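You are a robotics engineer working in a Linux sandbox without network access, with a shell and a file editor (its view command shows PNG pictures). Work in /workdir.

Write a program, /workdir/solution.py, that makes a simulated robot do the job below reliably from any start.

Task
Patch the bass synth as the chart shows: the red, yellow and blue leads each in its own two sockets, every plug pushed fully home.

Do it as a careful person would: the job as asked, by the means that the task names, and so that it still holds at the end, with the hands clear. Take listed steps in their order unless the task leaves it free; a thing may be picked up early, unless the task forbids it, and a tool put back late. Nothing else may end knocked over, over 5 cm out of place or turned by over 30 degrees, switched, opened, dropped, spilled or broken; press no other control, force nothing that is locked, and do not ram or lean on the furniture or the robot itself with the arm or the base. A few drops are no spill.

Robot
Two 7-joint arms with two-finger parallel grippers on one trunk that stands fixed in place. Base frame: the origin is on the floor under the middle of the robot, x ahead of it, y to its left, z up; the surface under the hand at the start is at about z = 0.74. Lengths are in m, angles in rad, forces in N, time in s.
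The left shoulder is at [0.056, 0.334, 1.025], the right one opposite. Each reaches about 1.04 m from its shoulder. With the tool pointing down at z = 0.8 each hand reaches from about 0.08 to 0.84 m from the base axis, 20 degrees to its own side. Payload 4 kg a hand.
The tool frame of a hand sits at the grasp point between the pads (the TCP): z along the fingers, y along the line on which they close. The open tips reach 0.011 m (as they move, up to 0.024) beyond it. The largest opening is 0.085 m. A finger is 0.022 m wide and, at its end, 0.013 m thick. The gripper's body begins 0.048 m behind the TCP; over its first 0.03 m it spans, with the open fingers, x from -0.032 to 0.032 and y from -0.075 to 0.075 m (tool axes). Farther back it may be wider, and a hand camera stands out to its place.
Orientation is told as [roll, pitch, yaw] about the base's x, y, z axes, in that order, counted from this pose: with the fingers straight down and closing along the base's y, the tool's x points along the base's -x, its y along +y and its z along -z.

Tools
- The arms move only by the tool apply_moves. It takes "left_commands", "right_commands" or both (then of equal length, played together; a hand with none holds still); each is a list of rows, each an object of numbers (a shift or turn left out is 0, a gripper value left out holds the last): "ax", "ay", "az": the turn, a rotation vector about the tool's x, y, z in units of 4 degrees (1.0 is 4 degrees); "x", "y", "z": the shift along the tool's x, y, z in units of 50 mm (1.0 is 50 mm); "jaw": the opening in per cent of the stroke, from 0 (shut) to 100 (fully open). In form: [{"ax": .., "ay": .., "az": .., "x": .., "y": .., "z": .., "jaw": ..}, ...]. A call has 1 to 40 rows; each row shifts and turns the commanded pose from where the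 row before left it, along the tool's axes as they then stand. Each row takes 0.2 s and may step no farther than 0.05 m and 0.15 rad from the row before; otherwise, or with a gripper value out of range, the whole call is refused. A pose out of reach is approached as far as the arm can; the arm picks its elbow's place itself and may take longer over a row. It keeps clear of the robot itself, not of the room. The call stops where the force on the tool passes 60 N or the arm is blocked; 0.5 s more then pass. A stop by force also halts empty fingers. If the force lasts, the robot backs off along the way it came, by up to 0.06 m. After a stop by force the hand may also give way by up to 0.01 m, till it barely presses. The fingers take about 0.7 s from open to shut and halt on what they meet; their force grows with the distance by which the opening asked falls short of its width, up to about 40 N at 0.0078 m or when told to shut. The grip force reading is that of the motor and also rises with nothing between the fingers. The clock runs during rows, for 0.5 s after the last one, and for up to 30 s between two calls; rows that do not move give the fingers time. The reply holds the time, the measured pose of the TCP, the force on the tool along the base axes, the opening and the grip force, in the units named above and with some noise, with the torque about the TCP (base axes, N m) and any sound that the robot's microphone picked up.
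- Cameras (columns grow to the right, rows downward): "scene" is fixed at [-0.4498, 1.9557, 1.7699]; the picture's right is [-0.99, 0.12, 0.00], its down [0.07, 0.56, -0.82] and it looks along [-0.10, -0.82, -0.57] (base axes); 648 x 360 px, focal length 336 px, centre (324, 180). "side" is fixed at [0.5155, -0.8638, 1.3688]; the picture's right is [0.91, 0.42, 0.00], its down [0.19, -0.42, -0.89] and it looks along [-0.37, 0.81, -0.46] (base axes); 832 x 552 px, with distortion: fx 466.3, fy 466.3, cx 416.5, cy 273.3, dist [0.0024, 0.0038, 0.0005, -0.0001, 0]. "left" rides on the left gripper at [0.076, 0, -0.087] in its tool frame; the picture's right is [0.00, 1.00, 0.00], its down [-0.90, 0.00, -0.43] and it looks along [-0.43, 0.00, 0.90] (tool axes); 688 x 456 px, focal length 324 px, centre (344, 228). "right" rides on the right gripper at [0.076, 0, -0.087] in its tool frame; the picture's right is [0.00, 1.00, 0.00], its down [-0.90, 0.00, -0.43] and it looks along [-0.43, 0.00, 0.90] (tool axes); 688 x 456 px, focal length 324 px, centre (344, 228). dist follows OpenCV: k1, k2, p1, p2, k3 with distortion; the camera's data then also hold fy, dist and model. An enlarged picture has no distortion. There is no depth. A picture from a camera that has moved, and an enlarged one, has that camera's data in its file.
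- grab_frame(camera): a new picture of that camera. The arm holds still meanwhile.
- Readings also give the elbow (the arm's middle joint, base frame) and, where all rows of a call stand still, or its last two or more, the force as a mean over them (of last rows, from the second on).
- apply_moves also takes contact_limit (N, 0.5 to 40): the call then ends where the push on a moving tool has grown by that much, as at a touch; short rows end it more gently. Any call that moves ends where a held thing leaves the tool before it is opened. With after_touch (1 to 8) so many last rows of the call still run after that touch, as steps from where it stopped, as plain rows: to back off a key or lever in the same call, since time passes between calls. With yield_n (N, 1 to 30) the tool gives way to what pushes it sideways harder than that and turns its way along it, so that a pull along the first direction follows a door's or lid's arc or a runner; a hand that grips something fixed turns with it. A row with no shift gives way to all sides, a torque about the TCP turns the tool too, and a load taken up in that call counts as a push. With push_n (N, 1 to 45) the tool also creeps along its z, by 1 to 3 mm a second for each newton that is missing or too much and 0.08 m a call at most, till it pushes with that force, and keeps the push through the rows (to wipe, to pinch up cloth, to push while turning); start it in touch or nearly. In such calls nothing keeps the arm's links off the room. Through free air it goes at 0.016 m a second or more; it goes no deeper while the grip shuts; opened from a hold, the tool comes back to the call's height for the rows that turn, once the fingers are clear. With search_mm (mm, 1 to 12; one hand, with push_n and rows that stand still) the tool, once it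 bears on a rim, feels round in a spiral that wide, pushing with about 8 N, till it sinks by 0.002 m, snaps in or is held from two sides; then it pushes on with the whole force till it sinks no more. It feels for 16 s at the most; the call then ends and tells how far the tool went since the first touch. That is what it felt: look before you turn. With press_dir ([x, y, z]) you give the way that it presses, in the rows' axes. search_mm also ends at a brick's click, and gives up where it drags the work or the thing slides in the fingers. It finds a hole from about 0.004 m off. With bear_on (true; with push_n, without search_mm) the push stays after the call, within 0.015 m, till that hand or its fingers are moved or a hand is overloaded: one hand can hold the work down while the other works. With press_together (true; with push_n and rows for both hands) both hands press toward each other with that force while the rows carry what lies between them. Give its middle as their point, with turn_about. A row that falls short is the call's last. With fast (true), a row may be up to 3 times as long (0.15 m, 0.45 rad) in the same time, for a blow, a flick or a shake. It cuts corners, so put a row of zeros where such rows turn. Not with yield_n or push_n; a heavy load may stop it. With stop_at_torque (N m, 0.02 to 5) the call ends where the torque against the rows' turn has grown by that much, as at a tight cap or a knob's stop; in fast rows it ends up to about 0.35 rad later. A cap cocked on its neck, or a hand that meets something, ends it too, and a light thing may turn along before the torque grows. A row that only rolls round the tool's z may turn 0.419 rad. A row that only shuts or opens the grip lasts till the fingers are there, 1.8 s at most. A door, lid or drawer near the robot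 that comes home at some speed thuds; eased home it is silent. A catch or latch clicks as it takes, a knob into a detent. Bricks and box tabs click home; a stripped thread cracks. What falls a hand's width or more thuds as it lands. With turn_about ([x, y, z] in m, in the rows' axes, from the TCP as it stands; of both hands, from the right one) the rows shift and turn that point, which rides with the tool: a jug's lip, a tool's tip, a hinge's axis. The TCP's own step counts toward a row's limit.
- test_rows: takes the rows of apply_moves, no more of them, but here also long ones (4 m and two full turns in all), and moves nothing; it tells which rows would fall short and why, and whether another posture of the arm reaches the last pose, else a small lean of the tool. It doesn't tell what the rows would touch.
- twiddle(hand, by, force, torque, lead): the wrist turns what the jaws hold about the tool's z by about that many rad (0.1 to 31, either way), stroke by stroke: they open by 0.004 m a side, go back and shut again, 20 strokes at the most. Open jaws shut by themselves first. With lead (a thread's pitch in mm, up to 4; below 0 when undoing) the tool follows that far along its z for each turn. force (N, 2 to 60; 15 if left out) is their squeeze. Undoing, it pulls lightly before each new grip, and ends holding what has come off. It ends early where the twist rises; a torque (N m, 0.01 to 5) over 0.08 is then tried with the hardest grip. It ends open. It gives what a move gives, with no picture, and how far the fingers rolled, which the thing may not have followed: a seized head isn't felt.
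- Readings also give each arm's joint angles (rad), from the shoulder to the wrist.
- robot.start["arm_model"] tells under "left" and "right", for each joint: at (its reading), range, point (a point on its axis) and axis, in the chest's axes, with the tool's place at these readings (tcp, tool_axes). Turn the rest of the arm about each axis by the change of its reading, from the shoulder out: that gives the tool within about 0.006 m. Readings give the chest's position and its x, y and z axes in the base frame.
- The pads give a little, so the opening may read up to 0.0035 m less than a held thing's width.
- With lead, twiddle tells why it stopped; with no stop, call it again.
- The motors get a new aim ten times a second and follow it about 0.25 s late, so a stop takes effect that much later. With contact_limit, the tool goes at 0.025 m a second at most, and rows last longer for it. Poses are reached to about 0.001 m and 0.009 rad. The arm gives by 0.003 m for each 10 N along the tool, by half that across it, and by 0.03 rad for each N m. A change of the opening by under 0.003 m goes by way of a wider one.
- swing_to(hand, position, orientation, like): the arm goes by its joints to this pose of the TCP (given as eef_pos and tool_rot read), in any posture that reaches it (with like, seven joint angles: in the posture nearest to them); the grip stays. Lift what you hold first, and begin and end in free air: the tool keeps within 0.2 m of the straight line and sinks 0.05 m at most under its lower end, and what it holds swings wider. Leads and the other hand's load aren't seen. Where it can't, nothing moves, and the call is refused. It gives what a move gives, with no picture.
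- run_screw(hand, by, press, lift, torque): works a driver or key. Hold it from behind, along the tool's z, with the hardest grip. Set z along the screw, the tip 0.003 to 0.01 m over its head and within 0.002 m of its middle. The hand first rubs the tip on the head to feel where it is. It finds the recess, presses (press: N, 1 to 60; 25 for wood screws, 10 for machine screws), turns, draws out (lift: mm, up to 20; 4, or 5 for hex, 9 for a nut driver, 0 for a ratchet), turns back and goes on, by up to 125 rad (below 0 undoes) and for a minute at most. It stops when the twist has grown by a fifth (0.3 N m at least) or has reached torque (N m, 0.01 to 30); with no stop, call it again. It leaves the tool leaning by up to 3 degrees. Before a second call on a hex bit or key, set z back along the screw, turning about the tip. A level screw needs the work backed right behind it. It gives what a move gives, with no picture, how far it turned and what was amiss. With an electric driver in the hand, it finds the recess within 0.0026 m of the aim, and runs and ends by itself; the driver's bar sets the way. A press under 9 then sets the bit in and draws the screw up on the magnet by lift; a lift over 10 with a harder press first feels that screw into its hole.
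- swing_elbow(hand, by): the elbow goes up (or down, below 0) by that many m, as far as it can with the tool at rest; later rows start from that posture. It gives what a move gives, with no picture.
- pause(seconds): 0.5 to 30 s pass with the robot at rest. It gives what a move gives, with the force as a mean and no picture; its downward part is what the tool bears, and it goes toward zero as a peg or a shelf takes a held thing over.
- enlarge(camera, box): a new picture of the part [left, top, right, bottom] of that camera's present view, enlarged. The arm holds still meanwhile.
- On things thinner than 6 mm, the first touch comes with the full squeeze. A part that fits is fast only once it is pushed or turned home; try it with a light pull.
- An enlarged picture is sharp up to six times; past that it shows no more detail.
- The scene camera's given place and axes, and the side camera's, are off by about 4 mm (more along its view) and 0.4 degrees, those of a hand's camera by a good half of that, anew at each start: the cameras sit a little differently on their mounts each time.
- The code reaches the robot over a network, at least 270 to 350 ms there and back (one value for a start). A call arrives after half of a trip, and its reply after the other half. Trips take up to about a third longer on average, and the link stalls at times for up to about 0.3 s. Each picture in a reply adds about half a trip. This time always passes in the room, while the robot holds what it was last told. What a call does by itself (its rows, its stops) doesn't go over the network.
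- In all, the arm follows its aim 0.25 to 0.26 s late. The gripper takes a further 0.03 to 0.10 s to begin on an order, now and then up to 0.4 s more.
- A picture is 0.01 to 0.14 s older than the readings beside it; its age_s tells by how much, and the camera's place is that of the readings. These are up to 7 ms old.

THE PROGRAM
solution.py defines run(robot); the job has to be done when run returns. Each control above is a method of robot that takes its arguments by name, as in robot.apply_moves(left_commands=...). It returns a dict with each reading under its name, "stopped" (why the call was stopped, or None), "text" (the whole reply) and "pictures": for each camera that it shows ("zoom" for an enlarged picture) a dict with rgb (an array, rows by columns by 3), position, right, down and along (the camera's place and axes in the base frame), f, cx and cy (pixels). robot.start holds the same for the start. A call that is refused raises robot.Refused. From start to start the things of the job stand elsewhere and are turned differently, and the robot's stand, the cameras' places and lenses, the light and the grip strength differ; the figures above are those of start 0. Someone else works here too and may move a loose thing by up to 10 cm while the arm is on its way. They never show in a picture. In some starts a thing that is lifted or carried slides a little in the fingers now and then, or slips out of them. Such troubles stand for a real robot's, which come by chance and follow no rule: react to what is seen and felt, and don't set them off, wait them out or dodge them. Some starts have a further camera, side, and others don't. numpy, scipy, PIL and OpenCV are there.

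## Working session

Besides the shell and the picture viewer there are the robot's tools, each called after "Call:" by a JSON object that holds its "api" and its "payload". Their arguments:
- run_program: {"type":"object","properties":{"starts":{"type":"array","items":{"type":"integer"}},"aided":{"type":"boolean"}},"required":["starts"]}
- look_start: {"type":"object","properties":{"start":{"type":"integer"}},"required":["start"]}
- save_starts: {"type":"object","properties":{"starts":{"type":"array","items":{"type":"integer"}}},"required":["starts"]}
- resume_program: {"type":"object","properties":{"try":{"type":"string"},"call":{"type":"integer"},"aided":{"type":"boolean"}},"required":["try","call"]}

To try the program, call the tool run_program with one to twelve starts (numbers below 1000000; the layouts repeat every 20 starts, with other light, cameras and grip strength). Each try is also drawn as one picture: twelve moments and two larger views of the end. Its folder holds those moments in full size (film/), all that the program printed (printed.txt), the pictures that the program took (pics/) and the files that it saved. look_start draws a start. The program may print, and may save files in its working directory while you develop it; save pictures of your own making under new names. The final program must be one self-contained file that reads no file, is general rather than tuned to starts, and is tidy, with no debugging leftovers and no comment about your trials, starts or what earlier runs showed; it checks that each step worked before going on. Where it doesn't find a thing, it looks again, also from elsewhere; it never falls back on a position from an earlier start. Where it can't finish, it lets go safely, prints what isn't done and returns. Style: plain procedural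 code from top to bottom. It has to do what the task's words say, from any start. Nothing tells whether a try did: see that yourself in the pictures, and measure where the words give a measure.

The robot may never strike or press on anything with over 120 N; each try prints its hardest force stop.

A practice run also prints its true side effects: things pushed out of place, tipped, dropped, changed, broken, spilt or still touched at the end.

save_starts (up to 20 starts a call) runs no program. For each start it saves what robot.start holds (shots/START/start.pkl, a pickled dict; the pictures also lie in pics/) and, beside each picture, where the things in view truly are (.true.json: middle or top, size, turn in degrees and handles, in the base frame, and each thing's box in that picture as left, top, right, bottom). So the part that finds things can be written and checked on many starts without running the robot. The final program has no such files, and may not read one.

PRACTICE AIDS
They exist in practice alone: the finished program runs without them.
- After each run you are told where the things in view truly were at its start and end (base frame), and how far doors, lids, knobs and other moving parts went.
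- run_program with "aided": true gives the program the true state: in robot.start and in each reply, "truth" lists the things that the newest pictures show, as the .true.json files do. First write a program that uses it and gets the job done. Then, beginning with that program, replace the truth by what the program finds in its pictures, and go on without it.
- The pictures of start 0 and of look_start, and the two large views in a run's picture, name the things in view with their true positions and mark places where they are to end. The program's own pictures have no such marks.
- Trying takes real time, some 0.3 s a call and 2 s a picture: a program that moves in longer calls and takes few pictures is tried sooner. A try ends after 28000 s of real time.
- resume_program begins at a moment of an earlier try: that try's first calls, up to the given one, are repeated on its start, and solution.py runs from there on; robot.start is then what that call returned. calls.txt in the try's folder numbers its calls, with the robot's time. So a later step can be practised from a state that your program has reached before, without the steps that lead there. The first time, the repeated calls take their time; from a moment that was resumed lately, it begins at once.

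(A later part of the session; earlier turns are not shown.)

```bash
cd /workdir; sed -n 1,520p dev/core.py
```

```text
"""Patches the bass synth as its chart shows.

One hand lifts a lead by a plug, the other hand takes the plug that then hangs down, and each
pushes its plug home. A pose is (position, axes); a plug is the array [grip point, direction of
the tip]; the synth is [x, y, z, yaw] at the top of its nuts. Units are m, rad and N.
"""
import itertools
from types import SimpleNamespace

import cv2
import numpy as np
from scipy.ndimage import map_coordinates
from scipy.optimize import least_squares
from scipy.spatial.transform import Rotation as Rot

UP = np.array([0.0, 0.0, 1.0])
TABLE = 0.74
COLOURS = ('red', 'yellow', 'blue')
SIDE = {'left': 1.0, 'right': -1.0}
OTHER = {'left': 'right', 'right': 'left'}
TIME_LIMIT = 3600

# The synth: its sockets row by row from the back, in its own axes (x to the right, y to the back).
NAMES = 'PITCH GATE CLOCK NOISE RAMP SQUARE SUB WOBBLE FILTER CUTOFF LEVEL OUT'.split()
GRID = np.array([[0.041 * column, 0.045 - 0.046 * row] for row in range(3) for column in range(4)])
KNOBS = np.array([[x, y] for x in (-0.065, -0.127) for y in (-0.039, 0.023)])
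CASE = np.array([0.172, 0.078])
NUT_TOP = TABLE + 0.058

# The plug: its barrel's radius, and the distances of shank end, barrel and grip point from the tip.
RADIUS = 0.00645
SHANK, FRONT, MIDDLE, REAR = 0.030, 0.034, 0.052, 0.064
STARTED = 0.014  # So deep in a socket, a plug stays there by itself.

# Points on its edges: distance from the tip, radius, their angle round the axis as shares of the angles
# of the flank and of the shoulder, and whether the colour (0) or the light (1) falls off there.
EDGES = np.array([(place, RADIUS, 1, 0, 0) for place in np.linspace(0.036, 0.062, 6)]
                 + [(FRONT, RADIUS, share, 0, 0) for share in (0.08, 0.24, 0.40, 0.56)]
                 + [(REAR, RADIUS, 1 - share, share, 0) for share in (0.4, 0.7, 1.0)]
                 + [(REAR, RADIUS, share, 0, 1) for share in (0.08, 0.24, 0.40, 0.56)]
                 + [(0.070, 0.0041, 1, 0, 0), (0.0735, 0.0036, 1, 0, 0), (0.077, 0.0032, 1, 0, 0)])
BLEED = 0.17  # Blur carries a colour this share of a pixel beyond its edge.
EDGE_PLACE, EDGE_RADIUS, EDGE_FLANK, EDGE_SHOULDER, EDGE_LAYER = np.vstack([EDGES, EDGES * [1, 1, -1, -1, 1]]).T

# The hand: it holds a plug slantwise, so that its camera sees the tip between the fingers.
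TOOL_DOWN = np.diag([-1.0, 1.0, -1.0])
GRIP_ANGLE = np.radians(57)
GRIP_DEPTH = 0.019
GRASP_COSTS = {57: 0.0, 50: 0.2, 90: 1.1, 125: 1.15, -55: 1.25, -90: 1.3, -125: 1.4}
OPEN = 28
TOUCH, TUG = 6.0, 12.0
WRIST = 0.31
ELBOW_OUT = [-0.9, 1.0, -1.5, 1.7, 1.0, 0.5, 0.3]
HAND_BOXES = np.array([
    [[-0.011, -0.026, -0.012], [0.011, 0.026, 0.024]],
    [[-0.016, -0.045, -0.048], [0.016, 0.045, -0.012]],
    [[-0.014, -0.076, -0.092], [0.014, 0.076, -0.042]],
    [[-0.038, -0.038, -0.300], [0.038, 0.038, -0.048]],
    [[-0.056, -0.020, -0.117], [0.000, 0.020, -0.078]],
    [[0.000, -0.025, -0.122], [0.097, 0.025, -0.082]],
    [[0.000, -0.046, -0.165], [0.076, 0.046, -0.140]]])
HAND_POINTS = np.array([point for box in HAND_BOXES
                        for point in itertools.product(*[np.linspace(a, b, int((b - a) / 0.04) + 2) for a, b in box.T])])


class Setback(Exception):
    """A step did not work out."""


def unit(v):
    return v / np.maximum(np.linalg.norm(v, axis=-1, keepdims=True), 1e-9)


def angle_between(a, b):
    return np.linalg.norm(Rot.from_matrix(a.T @ b).as_rotvec())


# ---------------------------------------------------------------- pictures

def make_view(picture, mount=np.zeros(6), grey=np.ones(3)):
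    """A picture with its camera's pose, corrected by the error of the camera's mount."""
    axes = Rot.from_matrix(np.column_stack([picture['right'], picture['down'], picture['along']])).as_matrix()
    return dict(rgb=np.asarray(picture['rgb']), eye=np.asarray(picture['position']) + axes @ mount[:3],
                axes=axes @ Rot.from_rotvec(mount[3:]).as_matrix(), f=picture['f'],
                centre=np.array([picture['cx'], picture['cy']]) - 0.5, grey=grey, picture=picture)


def project(view, points):
    local = (np.asarray(points) - view['eye']) @ view['axes']
    return local[..., :2] / np.maximum(local[..., 2:], 1e-3) * view['f'] + view['centre']


def rays(view, pixels):
    flat = (np.asarray(pixels, float) - view['centre']) / view['f']
    return np.concatenate([flat, np.ones_like(flat[..., :1])], -1) @ view['axes'].T


def on_plane(view, pixels, height):
    ray = rays(view, pixels)
    return view['eye'] + ray * (height - view['eye'][2]) / np.minimum(ray[..., 2:], -1e-3)


def sample(image, view, points, border=0):
    uv = project(view, points).astype(np.float32)
    return cv2.remap(image, uv[..., 0], uv[..., 1], cv2.INTER_LINEAR, borderMode=cv2.BORDER_CONSTANT, borderValue=border)


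def table_grey(view):
    """The camera's colour cast, taken from the grey table."""
    x, y = np.meshgrid(np.arange(0.25, 0.45, 0.004), np.arange(-0.3, 0.35, 0.004))
    seen = sample(view['rgb'], view, np.dstack([x, y, np.full_like(x, TABLE)])).reshape(-1, 3).astype(float)
    seen = seen[(seen.min(1) > 50) & (seen.max(1) < 250) & (seen.min(1) > 0.55 * seen.max(1))]
    return np.median(seen / seen.mean(1, keepdims=True), 0) if len(seen) > 100 else np.ones(3)


def tint(view, colour):
    """How strongly each pixel has this colour: 0 for grey, about 2 for a lead."""
    smooth = cv2.GaussianBlur(view['rgb'].astype(np.float32), (0, 0), 0.8) / view['grey'].astype(np.float32)
    level = cv2.dilate(smooth.max(2), np.ones((3, 3), np.uint8)) + 20
    r, g, b = cv2.split(smooth)
    excess = {'red': (r - np.maximum(g, b)) / 0.30, 'yellow': (np.minimum(r, g) - b) / 0.25,
              'blue': np.minimum(b - r, 1.6 * (b - g)) / 0.29}[colour]
    return np.clip(excess / level, -0.1, 2.2)


# ---------------------------------------------------------------- finding the synth

def synth_axes(synth):
    c, s = np.cos(synth[3]), np.sin(synth[3])
    return np.array([[s, c, 0], [-c, s, 0], [0, 0, 1.0]])


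def on_synth(synth, xy):
    return synth[:3] + np.asarray(xy) @ synth_axes(synth)[:, :2].T


def hexagon(x, y):
    return np.maximum(np.abs(x), np.abs(x) * 0.5 + np.abs(y) * 0.866)


def brightness(view):
    return np.sqrt(view['rgb'].min(2).astype(np.float32) + 10)


def spot_synth(view):
    """Where the pattern of nuts and labels matches best: (score, synth)."""
    step = 0.002
    x, y = np.meshgrid(np.arange(-0.048, 0.1601, step), np.arange(-0.076, 0.0761, step))
    model = np.zeros(x.shape, np.float32)
    for gx, gy in GRID:
        model[(hexagon(x - gx, y - gy) < 0.007) & (np.hypot(x - gx, y - gy) > 0.003)] = 1
        model[(np.abs(x - gx) < 0.012) & (np.abs(y - gy - 0.0135) < 0.003)] = 0.5
    model = cv2.GaussianBlur(model, (0, 0), 0.7)
    light = cv2.GaussianBlur(brightness(view), (0, 0), max(0.5, view['f'] * step))
    u, v = np.meshgrid(np.arange(-0.44, 0.50, step), np.arange(-0.3, 0.3, step))
    found = []
    for yaw in np.radians(np.arange(-36, 37, 3)):
        guess = np.array([0.57, 0.0, NUT_TOP, yaw])
        flat = sample(light, view, on_synth(guess, np.dstack([u, v])), float(light.mean()))
        _, score, _, (i, j) = cv2.minMaxLoc(cv2.matchTemplate(flat, model, cv2.TM_CCOEFF_NORMED))
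        found.append((score, np.append(on_synth(guess, [u[j, i] - x[0, 0], v[j, i] - y[0, 0]]), yaw)))
    return max(found, key=lambda match: match[0])


def spot_nuts(view, synth, taken=()):
    """The free sockets' nuts near where they are expected: (their numbers, their pixels)."""
    step, reach = 0.00025, 28
    x, y = np.meshgrid(*[np.arange(-38, 39) * step] * 2)
    model = np.clip((0.0069 - hexagon(x, y)) / 0.0008 + 0.5, 0, 1).astype(np.float32)
    mask = ((np.hypot(x, y) > 0.0046) & (hexagon(x, y) < 0.0092) & (y < 0.009)).astype(np.float32)
    around = np.dstack(np.meshgrid(*[np.arange(-38 - reach, 39 + reach) * step] * 2))
    light = brightness(view)
    sockets, pixels = [], []
    for socket, place in enumerate(GRID):
        patch = sample(light, view, on_synth(synth, place + around))
        if socket in taken or patch[reach:-reach, reach:-reach].min() == 0:
            continue
        score = np.nan_to_num(cv2.matchTemplate(patch, model, cv2.TM_CCOEFF_NORMED, mask=mask), posinf=0, neginf=0)
        _, top, _, (i, j) = cv2.minMaxLoc(score)
        if top > 0.86 and 0 < min(i, j) and max(i, j) < 2 * reach:
            beside = ((score[j, i - 1], score[j, i + 1]), (score[j - 1, i], score[j + 1, i]))
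            shift = [0.5 * (a - b) / min(a + b - 2 * top, -1e-9) for a, b in beside]
            sockets.append(socket)
            pixels.append(project(view, on_synth(synth, place + (np.array([i, j]) - reach + shift) * step)))
    return sockets, np.array(pixels)


def nut_errors(view, synth, nuts):
    """How far, in mm, the nuts seen lie from those of this synth."""
    return 1000 * (on_plane(view, nuts[1], synth[2]) - on_synth(synth, GRID[nuts[0]]))[:, :2].ravel()


def fit_synth(view, synth, taken=(), least=4):
    """The synth's pose by the nuts in this view, or None if they do not bear it out."""
    nuts = spot_nuts(view, synth, taken)
    if len(nuts[0]) < least:
        return None
    fit = least_squares(lambda v: np.append(nut_errors(view, v, nuts), [150, 15] * (v - synth)[2:]), synth,
                        loss='soft_l1', f_scale=0.2)
    return fit.x if np.sum(np.hypot(fit.fun[:-2:2], fit.fun[1:-2:2]) < 0.8) >= least else None


def search_synth(view, taken=()):
    score, synth = spot_synth(view)
    return fit_synth(view, synth, taken, 4 if taken else 5) if score > 0.25 else None


# ---------------------------------------------------------------- finding plugs

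def tinted(view, colour, distance):
    """The view made ready for finding plugs of a colour at about this distance."""
    shine = 2 * np.log(cv2.GaussianBlur(view['rgb'].max(2).astype(np.float32), (0, 0), 0.8) + 20)
    return dict(view, layers=np.array([tint(view, colour), shine]), pixel=distance / view['f'])


def outline(plug, eye):
    """The edges of the coloured part of a plug (or of many) as seen from eye: points, outward normals, which show."""
    middle, axis = plug[..., None, 0, :], plug[..., None, 1, :]
    along = np.sum((eye - middle) * axis, -1) - MIDDLE
    across = eye - middle - axis * (along + MIDDLE)[..., None]
    off = np.maximum(np.linalg.norm(across, axis=-1), 0.01)
    flank = np.arccos((EDGE_RADIUS + (EDGE_PLACE > REAR) * 0.125 * (along + EDGE_PLACE)).clip(-off, off) / off)
    shoulder = np.arccos(np.clip((RADIUS + 0.667 * (along + REAR)) / off, -0.72, 0.72))
    angle = (flank * EDGE_FLANK + shoulder * EDGE_SHOULDER)[..., None]
    radial = unit(across) * np.cos(angle) + np.cross(axis, unit(across)) * np.sin(angle)
    points = middle + axis * (MIDDLE - EDGE_PLACE)[:, None] + radial * EDGE_RADIUS[:, None]
    on_ring = np.isin(EDGE_PLACE, (FRONT, REAR))[:, None]
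    normals = unit(np.cross(np.where(on_ring, np.cross(axis, radial), axis), points - eye))
    away = np.where(EDGE_LAYER[:, None] == 1, radial, points - middle)
    normals *= np.sign(np.sum(normals * away, -1, keepdims=True))
    slant = off / np.maximum(np.abs(along + EDGE_PLACE), 1e-3)
    clear = (EDGE_PLACE <= REAR) | (np.hypot(EDGE_RADIUS, (EDGE_PLACE - REAR) * slant) > 1.1 * RADIUS)
    lit = (along < 0) & (slant < 0.8) & (axis[..., 2] < -0.8)
    return points, normals, clear & (lit | (EDGE_LAYER == 0))


def fall(view, points, normals, span):
    """By how much the picture falls off from span inside these outline points to span outside them."""
    uv = project(view, [points - normals * span, points + normals * span])
    places = [np.broadcast_to(EDGE_LAYER, uv.shape[:-1]), uv[..., 1], uv[..., 0]]
    inside, outside = map_coordinates(view['layers'], places, order=1, cval=np.nan)
    return np.nan_to_num(inside - outside)


def agreement(views, plug, span=0.0005):
    """The share of a plug's outline that the views bear out, to within about span."""
    shares = []
    for view in views:
        points, normals, shown = outline(plug, view['eye'])
        edge = np.clip(fall(view, points, normals, np.hypot(span, view['pixel'])) / 0.6, -1, 1)
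        shares.append(np.sum(shown * edge, -1) / np.sum(shown, -1))
    return np.mean(shares, 0)


def fit_plug(views, plug, expected=None, stiffness=np.zeros((2, 3, 3))):
    """Draws a plug's outline to the nearest edges; stiffness ties its grip point and direction to the expected ones."""
    expected = plug if expected is None else expected
    for reach in (0.003, 0.003, 0.002, 0.0015, 0.001, 0.001, 0.0007):
        spin = np.cross(plug[1], np.eye(3))
        rows = [np.hstack([stiffness[0], np.zeros((3, 3))]), np.hstack([np.zeros((3, 3)), -stiffness[1] @ spin.T]),
                np.diag([100.0] * 3 + [3.0] * 3)]
        gaps = [stiffness[0] @ (expected[0] - plug[0]), stiffness[1] @ (expected[1] - plug[1]), np.zeros(6)]
        for view in views:
            points, normals, shown = outline(plug, view['eye'])
            steps = np.linspace(-1, 1, 31)[:, None] * np.hypot(reach, 2 * view['pixel'])
            edges = fall(view, points + normals * steps[..., None], normals, np.hypot(0.00015, view['pixel']))
            keen = np.maximum(edges * (1 - 0.5 * (steps / steps[-1]) ** 2), 1e-6)
            peak = np.maximum(keen - 0.7 * keen.max(0), 0) * (np.abs(steps - steps[keen.argmax(0), 0]) < 0.3 * steps[-1])
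            gap = np.sum(peak * steps, 0) / peak.sum(0) - BLEED * view['pixel']
            doubt = np.sqrt(0.00025 ** 2 + (0.4 * view['pixel']) ** 2 + (0.0002 / reach * gap) ** 2)
            weight = shown * np.minimum(keen.max(0) / 0.3, 1) / doubt
            rows.append(np.hstack([normals, np.cross(points - plug[0], normals)]) * weight[:, None])
            gaps.append(gap * weight)
        rows, gaps = np.vstack(rows), np.concatenate(gaps)
        trust = np.ones(len(gaps))
        for _ in range(4):
            move = np.linalg.lstsq(rows * trust[:, None], gaps * trust, rcond=None)[0]
            trust[12:] = 1 / np.hypot(1, (rows @ move - gaps)[12:] / 1.5)
        plug = np.array([plug[0] + move[:3], unit(plug[1] + np.cross(move[3:], plug[1]))])
    return plug


def thick_spots(view):
    """The pixels where the colour is about as thick as a barrel."""
    expected = RADIUS / view['pixel']
    disc = cv2.getStructuringElement(cv2.MORPH_ELLIPSE, (2 * int(0.3 * expected) + 1,) * 2)
    mask = cv2.morphologyEx((view['layers'][0] > 0.9).astype(np.uint8), cv2.MORPH_CLOSE, disc)
    thickness = cv2.GaussianBlur(cv2.distanceTransform(mask, cv2.DIST_L2, 5) - 0.5, (0, 0), 0.7)
    top = cv2.dilate(thickness, np.ones((2 * int(1.6 * expected) + 1,) * 2, np.uint8))
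    ridge = (thickness > 0.86 * top) & (thickness > 0.5 * expected) & (thickness < 1.7 * expected)
    return cv2.connectedComponentsWithStats(ridge.astype(np.uint8))[3][1:]


def best_turn(views, middle, directions):
    trials = np.array([[middle + axis * shift, axis] for axis in directions for shift in (-0.004, 0.001, 0.006)])
    return trials[np.argmax(agreement(views, trials, 0.002))]


def lying_plugs(view, colour, synth):
    """The plugs of a colour that lie on the table or on the synth, as (score, plug)."""
    view = tinted(view, colour, (view['eye'][2] - TABLE) / -view['axes'][2, 2])
    turns = np.radians(np.arange(0, 360, 10))
    level = np.column_stack([np.cos(turns), np.sin(turns), 0 * turns])
    found = []
    for pixel in thick_spots(view):
        middle = on_plane(view, pixel, NUT_TOP + RADIUS)
        if np.any(np.abs((middle - synth[:3]) @ synth_axes(synth))[:2] > CASE):
            middle = on_plane(view, pixel, TABLE + RADIUS)
        if 0.15 < middle[0] < synth[0] + 0.1 and abs(middle[1] - synth[1]) < 0.48:
            plug = best_turn([view], middle, level)
            if agreement([view], plug, 0.002) > 0.55:
                plug = fit_plug([view], plug, stiffness=np.array([np.diag([0, 0, 2000.0]), np.diag([0, 0, 8.0])]))
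                found.append((agreement([view], plug), plug))
    return [(score, plug) for score, plug in found if score > 0.72]


def plug_in_space(views, guess, others):
    """The plug that both views show lying or hanging about as guess tells, leaving out those at others; or None."""
    count = np.arange(300) + 0.5
    rise, turn = 1 - count / 150, count * 2.39996
    directions = np.column_stack([np.cos(turn) * np.sqrt(1 - rise ** 2), np.sin(turn) * np.sqrt(1 - rise ** 2), rise])
    directions = directions[np.abs(np.arcsin(rise) - np.arcsin(np.clip(guess[1, 2], -1, 1))) < np.radians(60)]
    near, best, best_rank = guess[0], None, -np.inf
    for a, b in itertools.product(*[rays(view, thick_spots(view)) for view in views]):
        s, t = np.linalg.lstsq(np.column_stack([a, -b]), views[1]['eye'] - views[0]['eye'], rcond=None)[0]
        ends = views[0]['eye'] + s * a, views[1]['eye'] + t * b
        middle = np.mean(ends, 0)
        if np.linalg.norm(ends[0] - ends[1]) > 0.012 or np.linalg.norm(middle - near) > 0.15:
            continue
        plug = fit_plug(views, best_turn(views, middle, directions))
        score = agreement(views, plug)
        rank = score - 1.5 * np.linalg.norm(plug[0] - near)
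        if score > 0.66 and rank > best_rank and all(np.linalg.norm(plug[0] - p) > 0.015 for p in others):
            best, best_rank = plug, rank
    return best


# ---------------------------------------------------------------- reading the chart

def dark_dots(view):
    light = cv2.GaussianBlur(view['rgb'].max(2), (0, 0), 1.0).astype(np.float32)
    paper = cv2.morphologyEx(light, cv2.MORPH_CLOSE, np.ones((31, 31), np.uint8))
    _, _, boxes, centres = cv2.connectedComponentsWithStats((light < 0.55 * paper).astype(np.uint8))
    width, height, area = boxes[:, 2], boxes[:, 3], boxes[:, 4]
    rounded = (np.maximum(width, height) < 1.5 * np.minimum(width, height)) & (area > 0.68 * width * height)
    return centres[rounded & (area > 35) & (area < 700)]


def read_chart(view):
    """The two sockets of each colour, by the rings round the chart's twelve dots; or None."""
    dots = dark_dots(view)
    lattice = np.array([[column, row] for row in range(3) for column in range(4)], float)
    masks = {colour: tint(view, colour) > 1 for colour in COLOURS}
    turns = np.linspace(0, 2 * np.pi, 24, endpoint=False)
    rings = lattice[:, None] + np.column_stack([0.175 * np.cos(turns), 0.155 * np.sin(turns)])
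    for corner in dots:
        step = dots - corner
        rights = dots[(step[:, 0] > 100) & (np.abs(step[:, 1]) < 0.3 * step[:, 0])]
        downs = dots[(step[:, 1] > 70) & (np.abs(step[:, 0]) < 0.4 * step[:, 1])]
        for right, down in itertools.product(rights, downs):
            guess = corner + lattice @ np.array([(right - corner) / 3, (down - corner) / 2])
            gaps = np.linalg.norm(guess[:, None] - dots, axis=2)
            near = gaps.min(1) < 0.08 * np.linalg.norm(right - corner)
            if near.sum() < 11:
                continue
            seen = dots[gaps.argmin(1)][near]
            warp = cv2.findHomography(lattice[near], seen)[0]
            if warp is None or np.abs(cv2.perspectiveTransform(lattice[near][None], warp)[0] - seen).max() > 2.5:
                continue
            u, v = np.moveaxis(cv2.perspectiveTransform(rings, warp), 2, 0)
            share = {colour: map_coordinates(masks[colour].astype(float), [v, u], order=1).mean(1) for colour in COLOURS}
            trace('chart', share)  #DEV
            chart = {colour: [int(k) for k in np.flatnonzero(share[colour] > 0.55)] for colour in COLOURS}
            if all(len(sockets) == 2 for sockets in chart.values()):
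                return chart
    return None


# ---------------------------------------------------------------- moving

def pose(cell, hand):
    turn = Rot.from_euler('xyz', cell.reading[hand + '_tool_rot']).as_matrix()
    return np.array(cell.reading[hand + '_eef_pos']), turn @ TOOL_DOWN


def force(cell, hand):
    return np.array(cell.reading[hand + '_ft_force'])


def heard(cell, sound):
    return any(line.startswith('heard') and sound in line for line in cell.reading['text'].split('\n'))


def distance(start, goal, lever=0.12):
    """How far apart two poses are, with a turn counted at this lever."""
    return max(np.linalg.norm(start[0] - goal[0]), lever * angle_between(start[1], goal[1]))


def between(start, goal, share):
    turn = Rot.from_matrix(start[1].T @ goal[1]).as_rotvec()
    return start[0] + (goal[0] - start[0]) * share, start[1] @ Rot.from_rotvec(turn * share).as_matrix()


def rows_through(poses):
    rows = []
    for (here, axes), (there, next_axes) in zip(poses, poses[1:]):
        shift = axes.T @ (there - here) / 0.05
        turn = Rot.from_matrix(axes.T @ next_axes).as_rotvec(degrees=True) / 4
        rows.append({key: float(value) for key, value in zip(('x', 'y', 'z', 'ax', 'ay', 'az'), [*shift, *turn])})
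    return rows


def play(cell, rows, **options):
    """Plays the rows of one or both hands; tells whether they all ran."""
    for first in range(0, len(next(iter(rows.values()))), 40):
        commands = {hand + '_commands': hand_rows[first:first + 40] for hand, hand_rows in rows.items()}
        cell.reading = cell.robot.apply_moves(**commands, **options)
        trace_move(cell, rows)  #DEV
        if cell.reading['stopped']:
            return False
    return True


def holding(cell, hand):
    return 0.008 < cell.reading[hand + '_opening'] < 0.0165


def near_cables(cell, poses):
    return any(position[2] < 0.99 and np.linalg.norm((position - hole(cell, socket))[:2]) < 0.13
               for position, _ in poses for socket in cell.seated)


def travel(cell, goals, step, **options):
    """Takes the hands straight toward their goal poses, with a soft start and end; tells whether nothing stopped them."""
    starts = {hand: pose(cell, hand) for hand in goals}
    length = max(distance(starts[hand], goals[hand], 0.3) for hand in goals)
    shares = 0.5 - 0.5 * np.cos(np.linspace(0, np.pi, int(length / step) + 3))
    rows = {hand: rows_through([between(starts[hand], goals[hand], s) for s in shares]) for hand in goals}
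    return play(cell, rows, **options)


def glide(cell, goals, step=0.025, slack=0.005, wary=False):
    """Takes the hands to their goal poses, feeling their way near cables; where they meet something, they go back."""
    starts = {hand: pose(cell, hand) for hand in goals}
    wary = wary or near_cables(cell, [between(starts[hand], goals[hand], s) for hand in goals for s in (0, 0.5, 1)])
    for _ in range(2):
        for hand in goals:
            if cell.reading[hand + '_elbow'][2] < 1.0:
                cell.reading = cell.robot.swing_elbow(hand=hand, by=0.12)
                trace_move(cell, [hand])  #DEV
        free = travel(cell, goals, step, **({'contact_limit': TOUCH} if wary else {}))
        if not all(holding(cell, hand) for hand in goals if hand in cell.held):
            raise Setback('a plug has slipped out of the fingers')
        if not free or any(np.linalg.norm(force(cell, hand)) > TUG for hand in goals):
            travel(cell, starts, step, contact_limit=TUG)
            raise Setback('something is in the way')
        if all(distance(pose(cell, hand), goals[hand]) < slack for hand in goals):
            return
    raise Setback('a pose was not reached')


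def rise(cell, hands, height):
    """Takes those of these hands straight up that are lower than this."""
    poses = {hand: pose(cell, hand) for hand in hands}
    goals = {hand: (np.append(position[:2], height), axes)
             for hand, (position, axes) in poses.items() if position[2] < height - 0.01}
    if goals:
        glide(cell, goals, 0.015, wary=True)


def settle(cell, hand, goal):
    """Works off what is left between the hand and its goal pose."""
    for _ in range(4):
        if distance(pose(cell, hand), goal) > 0.0007:
            glide(cell, {hand: goal})


def shift(cell, hand, by, step=0.002, **options):
    """Shifts a hand evenly; tells whether it went all the way."""
    position, axes = pose(cell, hand)
    shares = np.linspace(0, 1, int(np.linalg.norm(by) / step) + 2)
    return play(cell, {hand: rows_through([(position + by * s, axes) for s in shares])}, **options)


def set_jaw(cell, hand, opening):
    play(cell, {hand: [{'jaw': opening}]})


def in_reach(cell, hand, poses):
    reply = cell.robot.test_rows(**{hand + '_commands': rows_through([pose(cell, hand)] + poses)})
    trace('  reach', reply['text'][:200])  #DEV
    return 'short' not in reply['text']


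def outward(hand, azimuth):
    """The level direction at this angle from the robot's side of the table toward the hand's own side."""
    return np.array([-np.cos(azimuth), SIDE[hand] * np.sin(azimuth), 0.0])


def leaning(hand, azimuth, lean):
    """Tool axes for a hand that leans outward from its fingertips, with its camera on the inner side."""
    z = -outward(hand, azimuth) * np.sin(lean) - UP * np.cos(lean)
    x = -outward(hand, azimuth) * np.cos(lean) + UP * np.sin(lean)
    return np.column_stack([x, np.cross(z, x), z])


def viewing(cell, hand, target, azimuth, tilt, distance):
    """The pose from which the hand's camera looks at target, tilted so far from straight down."""
    eye, along = cell.camera[hand]['eye'], cell.camera[hand]['axes'][:, 2]
    axes = leaning(hand, azimuth, tilt - np.arctan2(along[0], along[2]))
    return target - axes @ (eye + along * distance), axes


def home_pose(cell, hand):
    return viewing(cell, hand, np.array([0.42, 0.22 * SIDE[hand], TABLE]), np.pi / 2, np.radians(20), 0.44)


def swing_home(cell, hand):
    position, axes = home_pose(cell, hand)
    turn = Rot.from_matrix(axes @ TOOL_DOWN).as_euler('xyz')
```

```bash
cd /workdir; sed -n 520,960p dev/core.py
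```

```text
    turn = Rot.from_matrix(axes @ TOOL_DOWN).as_euler('xyz')
    cell.reading = cell.robot.swing_to(hand=hand, position=position.tolist(), orientation=turn.tolist(), like=ELBOW_OUT)
    trace_move(cell, [hand])  #DEV
    cell.posture[hand] = np.array(cell.reading[hand + '_joint angles'])


def back_out(cell, hand):
    """Takes an empty hand back and up; where a cable has caught on it, it first draws farther back."""
    for _ in range(4):
        position, axes = pose(cell, hand)
        clear = position - 0.04 * axes[:, 2]
        if position[2] > 0.98 or travel(cell, {hand: (np.append(clear[:2], 1.0), axes)}, 0.02, contact_limit=TOUCH):
            return
        for goal in (position, position - 0.05 * axes[:, 2]):
            travel(cell, {hand: (goal, axes)}, 0.02, contact_limit=TOUCH)
    raise Setback('a hand is caught')


def go_home(cell, hand):
    """Takes an empty hand up and out to where it overlooks its half of the table."""
    back_out(cell, hand)
    goal = home_pose(cell, hand)
    try:
        if distance(pose(cell, hand), goal) > 0.01:
            glide(cell, {hand: goal}, 0.03)
    except Setback:
        swing_home(cell, hand)
    if np.abs(cell.reading[hand + '_joint angles'] - cell.posture[hand]).max() > 0.45:
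        swing_home(cell, hand)


def look(cell, hand, target=None, zoom=2.0):
    """A view from a hand's camera, enlarged about the target if there is one."""
    if target is None:
        picture = cell.robot.grab_frame(camera=hand)['pictures'][hand]
    else:
        position, axes = pose(cell, hand)
        size = np.array(cell.camera[hand]['rgb'].shape[1::-1])
        corner = np.clip(project(cell.camera[hand], (target - position) @ axes) - size / zoom / 2, 0, size - size / zoom)
        box = [int(v) for v in (*corner, *(corner + size / zoom))]
        picture = cell.robot.enlarge(camera=hand, box=box)['pictures']['zoom']
    trace_picture(cell, hand, picture)  #DEV
    return make_view(picture, cell.mount[hand], cell.grey[hand])


# ---------------------------------------------------------------- choosing poses

def hole(cell, socket):
    return on_synth(cell.synth, GRID[socket])


def obstacles(cell, seated):
    """Points on the synth, its knobs, the chart behind it and the plugs in these sockets."""
    x, y = np.meshgrid(np.linspace(-CASE[0], CASE[0], 58), np.linspace(-CASE[1], CASE[1], 27))
    top = on_synth(cell.synth, np.column_stack([x.ravel(), y.ravel()]))
    rim = top[(np.abs(x).ravel() == CASE[0]) | (np.abs(y).ravel() == CASE[1])]
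    turns = np.linspace(0, 2 * np.pi, 8, endpoint=False)
    circle = np.column_stack([np.cos(turns), np.sin(turns)])
    knobs = on_synth(cell.synth, (KNOBS[:, None] + 0.012 * circle).reshape(-1, 2)) + 0.016 * UP
    y, z = (v.ravel() for v in np.meshgrid(np.arange(-0.3, 0.3, 0.015), np.arange(0.06, 0.27, 0.015)))
    chart = np.column_stack([top[:, 0].max() + 0.6 * z, cell.synth[1] + y, TABLE + z])
    plugs = [on_synth(cell.synth, GRID[socket] + RADIUS * circle) + height * UP
             for socket in seated for height in np.arange(0.008, 0.09, 0.008)]
    return np.vstack([top, rim - 0.018 * UP, rim - 0.036 * UP, knobs, chart] + plugs)


def clearance(goal, points, boxes=HAND_BOXES):
    """The least distance between the hand at this pose and the points; below 0 where they are inside it."""
    local = (points - goal[0]) @ goal[1]
    local = local[np.abs(local + [0, 0, 0.1]).max(1) < 0.2]
    gap = np.abs(local[:, None] - boxes.mean(1)) - (boxes[:, 1] - boxes[:, 0]) / 2
    return np.min(np.linalg.norm(np.maximum(gap, 0), axis=2) + np.minimum(gap.max(2), 0), initial=0.1)


def strain(hand, goal):
    """How awkward a pose is for the arm: 0 if easy, over 1 if hardly in reach."""
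    wrist = goal[0] - WRIST * goal[1][:, 2]
    reach = np.linalg.norm(wrist - [0.056, 0.334 * SIDE[hand], 1.025])
    return max(0, 0.32 - reach) / 0.06 + 4 * (reach < 0.25) + max(0, reach - 0.66) / 0.06 + max(0, 0.21 - wrist[0]) / 0.06


def crowding(room):
    """The cost of so little room."""
    return 10.0 if room < 0.001 else max(0, 0.012 - room) / 0.008


def cable_crowding(cell, goal, seated):
    """The cost of coming close to the cables that rise from these sockets, and of reaching through their arches."""
    heights = np.arange(0.02, 0.15, 0.03)[:, None] * UP
    stems = np.reshape([hole(cell, socket) + heights[:4] for socket in seated], (-1, 3))
    arches = np.reshape([on_synth(cell.synth, place) + heights for pair in cell.chart.values() if set(pair) <= set(seated)
                         for place in np.linspace(*GRID[pair], 7)], (-1, 3))
    return max(0, 0.03 - clearance(goal, stems)) / 0.02 + 4 * (clearance(goal, arches) < 0)


def hand_crowding(cell, hand, goal):
    """The cost of coming close to the other hand."""
    position, axes = pose(cell, OTHER[hand])
    return crowding(clearance(goal, position + HAND_POINTS @ axes.T) - 0.035)


def grasps(cell, hand, plug, seated, leads):
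    """Ways to take hold of a plug as (cost, pose), best first; those at a wide or negative angle only serve to carry it."""
    points = obstacles(cell, seated)
    hung_by = plug[0] - 0.04 * plug[1] + np.arange(0.02, 0.15 if plug[1, 2] < -0.5 else 0, 0.015)[:, None] * UP
    found = []
    for azimuth, (angle, cost) in itertools.product(np.radians(np.arange(-20, 141, 10)), GRASP_COSTS.items()):
        level = leaning(hand, azimuth, 0)[:, 1]
        y = unit(level - plug[1] * (level @ plug[1]))
        z = plug[1] * np.cos(np.radians(angle)) + np.cross(y, plug[1]) * np.sin(np.radians(angle))
        axes = np.column_stack([np.cross(y, z), y, z])
        if y @ level < 0.8 or z[2] > (0.1 if plug[0, 2] > TABLE + 0.14 else -0.3):
            continue
        lowest = plug[0, 2] - 0.011 * abs(axes[2, 0]) - 0.025 * abs(axes[2, 1]) - TABLE
        depth = max(GRIP_DEPTH, 0.024 + lowest / min(z[2], -0.1))
        goal, behind = (plug[0] - z * depth, axes), (plug[0] - z * 0.17, axes)
        if depth > 0.029 or (goal[0] + HAND_POINTS[HAND_POINTS[:, 2] < -0.012] @ axes.T)[:, 2].min() < TABLE + 0.008:
            continue
        cost += (crowding(clearance(goal, points)) + min(1.5, crowding(clearance(goal, leads, HAND_BOXES[:1]) + 0.006))
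                 + cable_crowding(cell, goal, seated) + 30 * max(0, 0.012 - clearance(goal, hung_by))
                 + hand_crowding(cell, hand, goal) + hand_crowding(cell, hand, behind)
                 + strain(hand, goal) + strain(hand, behind) / 2 + 2 * max(0, z[2] + 0.3)
                 + 0.3 * (azimuth - np.pi / 2) ** 2 + 3 * (1 - y @ level) + 20 * max(0, abs(plug[0, 1] - cell.synth[1]) - 0.3))
        found.append((cost, goal))
    return sorted((way for way in found if way[0] < 8), key=lambda way: way[0])


def upright(hand, grip, tip, azimuth):
    """The pose in which a plug, held as grip tells in the tool's axes, stands on its tip at this point."""
    axes = leaning(hand, azimuth, GRIP_ANGLE)
    axes = Rot.align_vectors([-UP], [axes @ grip[1]])[0].as_matrix() @ axes
    return tip + MIDDLE * UP - axes @ grip[0], axes


def grip_angle(grip):
    return np.arctan2(-grip[1, 0], grip[1, 2])


def stroke(grip):
    """How deep a plug held like this can be put in: home, or far enough to be gripped afresh, or not at all."""
    room = MIDDLE - np.max((HAND_POINTS - grip[0]) @ grip[1]) - 0.001
    if room < STARTED or grip_angle(grip) < np.radians(43) or abs(grip[0, 0]) > 0.012 or not 0.004 < grip[0, 2] < 0.029:
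        return 0.0
    return SHANK if room > SHANK and grip_angle(grip) < np.radians(65) and abs(grip[0, 0]) < 0.007 else STARTED


def approaches(cell, hand, grip, socket, seated):
    """The sides from which a hand can bring its plug into a socket as (cost, azimuth), best first."""
    points = obstacles(cell, seated)
    points = points[(points[:, 2] > cell.synth[2] + 0.005) & (np.linalg.norm(points - hole(cell, socket), axis=1) < 0.25)]
    found, on_the_way = [], 0
    for azimuth in np.radians(np.arange(110, -26, -5)):
        goal = upright(hand, grip, hole(cell, socket) - stroke(grip) * UP, azimuth)
        on_the_way = max(on_the_way, strain(hand, (goal[0] + 0.12 * UP, goal[1]))) if azimuth < np.pi / 2 else 0
        failures = sum(place == socket and abs(side - azimuth) < 0.15 for place, side in cell.failed)
        cost = (crowding(clearance(goal, points) + 0.002) + cable_crowding(cell, goal, seated)
                + strain(hand, goal) + on_the_way + 0.3 * (azimuth - np.radians(75)) ** 2)
        if cost < 8:
            found.append((cost + 0.5 * failures, azimuth))
    return sorted(found)


def nominal_grip():
    return np.array([[0, 0, GRIP_DEPTH], [-np.sin(GRIP_ANGLE), 0, np.cos(GRIP_ANGLE)]])


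def best_turns(cell, sockets, seated):
    """Which hand serves which of a lead's sockets, and in what order: (cost, [(hand, socket), ...])."""
    options = []
    left, right = sorted(sockets, key=lambda socket: GRID[socket, 0])
    pairs = [(left, right), (right, left)] if GRID[left, 0] == GRID[right, 0] else [(left, right)]
    for pair in pairs:
        for turns in itertools.permutations(zip(SIDE, pair)):
            first = approaches(cell, turns[0][0], nominal_grip(), turns[0][1], seated)
            second = approaches(cell, turns[1][0], nominal_grip(), turns[1][1], [*seated, turns[0][1]])
            if first and second:
                options.append((first[0][0] + second[0][0] - 0.1 * first[0][1], turns))
    return min(options, default=(30.0, None))


def lead_order(cell):
    """The order of the leads that leaves the hands most room."""
    costs = {}
    for count in range(3):
        for done in itertools.combinations(COLOURS, count):
            for colour in set(COLOURS) - set(done):
                seated = [socket for other in done for socket in cell.chart[other]]
                costs[frozenset(done), colour] = best_turns(cell, cell.chart[colour], seated)[0]
    trace('order costs', {(''.join(c[0] for c in k[0]), k[1]): round(v, 2) for k, v in costs.items()})  #DEV
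    return min(itertools.permutations(COLOURS), key=lambda order: sum(costs[frozenset(order[:k]), order[k]] for k in range(3)))


# ---------------------------------------------------------------- looking round

def lookouts(cell, hand):
    """Takes an empty hand to one place after another that overlooks the table, and gives the view from each."""
    go_home(cell, hand)
    yield look(cell, hand)
    for x, y, azimuth, tilt in ((0.52, 0.02, 70, 25), (0.34, 0.10, 95, 5), (0.50, 0.36, 80, 0)):
        try:
            target = np.array([x, y * SIDE[hand], TABLE])
            glide(cell, {hand: viewing(cell, hand, target, np.radians(azimuth), np.radians(tilt), 0.44)}, slack=0.04)
        except Setback:
            continue
        yield look(cell, hand)
    go_home(cell, hand)


def note_synth(cell, view):
    """Takes the synth's pose from a view if it has moved; tells whether the view shows it."""
    known, found = fit_synth(view, cell.synth, cell.seated, 4), search_synth(view, cell.seated)
    nuts = [0 if synth is None else len(spot_nuts(view, synth, cell.seated)[0]) for synth in (known, found)]
    if nuts[1] > nuts[0] and np.linalg.norm((found - cell.synth)[:2]) > 0.004:
        trace('synth', found, (found - cell.synth) * 1000, nuts)  #DEV
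        cell.synth = np.array([found[0], found[1], cell.synth[2], found[3]])
    return any(nuts)


def find_synth(cell):
    """Looks for the synth from where the hands are, then from elsewhere with those that are free."""
    free = [hand for hand in ('right', 'left') if hand not in cell.held]
    views = itertools.chain((look(cell, hand) for hand in ('right', 'left')), *[lookouts(cell, hand) for hand in free])
    found = any(note_synth(cell, view) for view in views)
    for hand in free:
        go_home(cell, hand)
    return found


def calibrate(cell, hand):
    """Finds how a hand's camera sits on its mount, from three views of the sockets."""
    sights = []
    for azimuth, tilt in ((88, 32), (70, -8), (35, 12)):
        target = on_synth(cell.synth, GRID.mean(0))
        position, axes = viewing(cell, hand, target, np.radians(azimuth), np.radians(tilt), 0.27)
        glide(cell, {hand: (position - 0.03 * axes[:, 0], axes)}, slack=0.04)
        view = look(cell, hand, target)
        synth = fit_synth(view, cell.synth, least=6)
        synth = search_synth(view) if synth is None else synth
        if synth is None:
            raise Setback('the sockets are not in view')
        sights.append((view['picture'], spot_nuts(view, synth)))

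    def errors(v):
        seen = [nut_errors(make_view(picture, v[:6]), v[6:], nuts) / 0.15 for picture, nuts in sights]
        return np.concatenate(seen + [v[:3] / 0.003, v[3:6] / 0.004])

    fit = least_squares(errors, np.append(np.zeros(6), synth), loss='soft_l1', x_scale=0.001)
    trace('calib', hand, fit.x[:6] * 1000, fit.x[6:] * 1000, 'rms', 0.15 * fit.fun.std(), [len(s[1][0]) for s in sights])  #DEV
    if 0.15 * fit.fun.std() > 0.5 or np.abs(fit.x[:3]).max() > 0.015:
        raise Setback('the views of the synth disagree')
    cell.mount[hand], cell.synth = fit.x[:6], fit.x[6:]


def find_chart(cell, hand):
    for azimuth, tilt, aside in ((15, 42, 0.0), (25, 38, 0.06), (10, 42, -0.07)):
        target = np.array([cell.synth[0] + 0.2, cell.synth[1] + aside, TABLE + 0.11])
        try:
            glide(cell, {hand: viewing(cell, hand, target, np.radians(azimuth), np.radians(tilt), 0.42)}, slack=0.04)
        except Setback:
            continue
        cell.chart = read_chart(look(cell, hand, target, 1.7))
        if cell.chart:
            return
    raise Setback('the chart could not be read')


def note_leads(cell, view):
    """Remembers where on the table the view shows each colour."""
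    x, y = np.meshgrid(np.arange(0.15, cell.synth[0] + 0.1, 0.002), np.arange(-0.48, 0.48, 0.002) + cell.synth[1])
    places = np.dstack([x, y, np.full_like(x, TABLE + 0.004)])
    for colour in COLOURS:
        seen = sample(tint(view, colour), view, places) > 1
        cell.leads[colour] = np.vstack([cell.leads[colour], places[seen]])


def other_leads(cell, colour):
    return np.vstack([cell.leads[other] for other in COLOURS if other != colour])


def easiest_plug(cell, colour):
    """The loose plug of a colour that is easiest to take, and the hand for it."""
    cell.leads = {name: np.zeros((0, 3)) for name in COLOURS}
    for hand in SIDE:
        go_home(cell, hand)
    plugs = []
    tours = [[look(cell, hand) for hand in SIDE]]
    for views in itertools.chain(tours, ([view] for hand in SIDE for view in lookouts(cell, hand))):
        for view in views:
            note_synth(cell, view)
            note_leads(cell, view)
            plugs += lying_plugs(view, colour, cell.synth)
        options = [(way[0] + 4 * max(0, 0.9 - score), hand, plug) for score, plug in plugs for hand in SIDE
                   if all(np.linalg.norm(plug[0] - place) > 0.02 for place in cell.mistaken)
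                   for way in grasps(cell, hand, plug, cell.seated, other_leads(cell, colour))[:1]]
        trace('plugs', colour, [(round(s, 2), p) for s, p in plugs], 'options', [(round(c, 2), h, p[0]) for c, h, p in options])  #DEV
        if options:
            return min(options, key=lambda option: option[0])[1:]
    cell.mistaken.clear()
    raise Setback(f'no {colour} plug can be reached')


# ---------------------------------------------------------------- taking hold

def in_world(cell, hand, grip):
    position, axes = pose(cell, hand)
    return np.array([position + axes @ grip[0], axes @ grip[1]])


def in_tool(cell, hand, plug):
    position, axes = pose(cell, hand)
    return np.array([plug[0] - position, plug[1]]) @ axes


def sight_plug(cell, hand, colour, guess, axes):
    """Measures a plug from two places behind the grip with these axes."""
    points = obstacles(cell, cell.seated)
    stands = []
    for aside, up in itertools.product((-0.1, -0.05, 0, 0.05, 0.1), (0, 0.06)):
        goal = (guess[0] + axes @ [up - 0.054, aside, -0.165], axes)
        cost = (20 * aside ** 2 + 3 * up + strain(hand, goal) + crowding(clearance(goal, points) - 0.025)
                + cable_crowding(cell, goal, cell.seated) + hand_crowding(cell, hand, goal))
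        if cost < 10:
            stands.append((cost, goal))
    pairs = [(a[0] + b[0], a[1], b[1]) for a, b in itertools.combinations(stands, 2) if distance(a[1], b[1]) > 0.075]
    if not pairs:
        return None
    views = []
    for goal in sorted(min(pairs, key=lambda pair: pair[0])[1:], key=lambda goal: distance(goal, pose(cell, hand))):
        glide(cell, {hand: goal}, slack=0.03)
        views.append(tinted(look(cell, hand, guess[0], 1.8), colour, 0.24))
    others = [in_world(cell, h, grip)[0] for h, grip in cell.held.items()]
    plug = plug_in_space(views, guess, others + [hole(cell, socket) + 0.02 * UP for socket in cell.seated])
    trace_fit(cell, 'sight', views, plug, guess)  #DEV
    return plug


def choose_grasp(cell, hand, colour, plug):
    for _, goal in grasps(cell, hand, plug, cell.seated, other_leads(cell, colour))[:8]:
        if in_reach(cell, hand, [(goal[0] - 0.12 * goal[1][:, 2], goal[1]), goal]):
            return goal
    raise Setback(f'the {colour} plug is out of reach')


def close_on(cell, hand, colour, plug, goal):
    """Closes the fingers on a plug, unless a last look shows that it has moved; tells whether it is held."""
    position, axes = goal
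    glide(cell, {hand: (position - 0.11 * axes[:, 2], axes)}, slack=0.02)
    glide(cell, {hand: (position - 0.04 * axes[:, 2], axes)})
    view = tinted(look(cell, hand, plug[0], 3.0), colour, 0.16)
    now = fit_plug([view], plug, stiffness=np.array([np.eye(3) / 0.002, np.eye(3) / 0.05]))
    trace_fit(cell, 'last look', [view], now, plug)  #DEV
    if agreement([view], now) < 0.55 or np.linalg.norm(now[0] - plug[0]) > 0.003:
        return False
    position = position + axes[:, 1] * ((now[0] - plug[0]) @ axes[:, 1])
    spare = 0.003 if (plug[0] - position) @ axes[:, 2] > GRIP_DEPTH + 0.001 else 0.0
    glide(cell, {hand: (position - 0.03 * axes[:, 2], axes)})
    if not (shift(cell, hand, 0.02 * axes[:, 2], 0.004, contact_limit=4)
            and shift(cell, hand, position + spare * axes[:, 2] - pose(cell, hand)[0], contact_limit=3)):
        shift(cell, hand, -0.0005 * axes[:, 2])
    trace('  short', (position - pose(cell, hand)[0]) @ axes * 1000)  #DEV
    if (position - pose(cell, hand)[0]) @ axes[:, 2] < 0.005:
        grip = in_tool(cell, hand, now) * [1, 0, 1]
        set_jaw(cell, hand, 0)
        if holding(cell, hand):
            cell.held[hand] = np.array([grip[0], unit(grip[1])])
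            return True
        set_jaw(cell, hand, OPEN)
    shift(cell, hand, -0.05 * axes[:, 2], 0.01)
    return False


def take(cell, hand, colour, guesses):
    """Takes hold of a plug, looking for it about where one guess after the other tells."""
    set_jaw(cell, hand, OPEN)
    for guess in guesses:
        for _ in range(3):
            plug = sight_plug(cell, hand, colour, guess, choose_grasp(cell, hand, colour, guess)[1])
            if plug is None:
                break
            well_seen = np.linalg.norm(plug[0] - guess[0]) < 0.06 and plug[1] @ guess[1] > 0.8
            if well_seen and close_on(cell, hand, colour, plug, choose_grasp(cell, hand, colour, plug)):
                return
            guess = plug
    raise Setback(f'the {colour} plug could not be taken')


def measure_grip(cell, hand, colour, view=None, tip_height=None):
    """Sees how the plug sits in the fingers now; tells whether it can be put into a socket like that."""
    if not stroke(cell.held[hand]):
        return False
    axes = pose(cell, hand)[1]
    expected = in_world(cell, hand, cell.held[hand])
    view = tinted(view or look(cell, hand, expected[0], 3.0), colour, 0.12)
    sight = unit(expected[0] - view['eye'])
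    across = np.cross(axes[:, 1], sight)
    trials = np.array([[expected[0] + across * slide + sight * depth, Rot.from_rotvec(axes[:, 1] * turn).apply(expected[1])]
                       for slide in np.arange(-0.012, 0.0121, 0.001) for depth in np.arange(-0.012, 0.0121, 0.004)
                       for turn in np.radians(np.r_[-100:-28:8, -28:45:4])])
    trials = trials[trials[:, 1] @ across * np.sign(across @ axes[:, 0]) < -0.13]
    change = np.minimum(np.linalg.norm(trials - expected, axis=2), 0.3) @ [3.0, 0.25]
    plug = trials[np.argmax(agreement([view], trials, 0.0008) - change)]
    stiffness = np.array([np.diag([400.0, 1000, 400]) @ axes.T, np.diag([5.0, 100, 5]) @ axes.T])
    if tip_height is not None:
        expected[0, 2] = tip_height + MIDDLE
        stiffness[0] = np.diag([200.0, 200, 10000])
    plug = fit_plug([view], plug, expected, stiffness)
    trace_fit(cell, 'grip', [view], plug, expected, hand)  #DEV
    if agreement([view], plug) < 0.55:
        return False
    cell.held[hand] = in_tool(cell, hand, plug)
    return stroke(cell.held[hand]) > 0


def let_go(cell, hand):
    set_jaw(cell, hand, OPEN)
    cell.held.pop(hand, None)
    cell.unfit.discard(hand)
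    shift(cell, hand, -0.04 * pose(cell, hand)[1][:, 2], 0.005, contact_limit=5)


def station(cell):
    """The place over the table in front of the synth where a lead is taken in both hands."""
    return np.array([np.clip(cell.synth[0] - 0.18, 0.37, 0.46), 0.0, TABLE])


def carrying(hand, grip, slant):
    """Tool axes with which a held plug's tip points about so far outward from straight down."""
    return leaning(hand, np.pi / 2, np.clip(grip_angle(grip) - slant, -0.5, 0.6))


def hanging_from(plug):
    """About where the other plug of a lead hangs from this one."""
    return np.array([plug[0] - 0.085 * unit(plug[1] * [1, 1, 0]) - (0.29 + 0.09 * plug[1, 2]) * UP, -UP])


def lifted_pose(cell, hand):
    """The pose in which a hand lets the lead's other plug hang over the station."""
    axes = carrying(hand, cell.held[hand], np.radians(45))
    below = hanging_from(cell.held[hand] @ axes.T)[0]
    return station(cell) + [0, 0.13 * SIDE[hand], 0.17 - below[2]], axes
```

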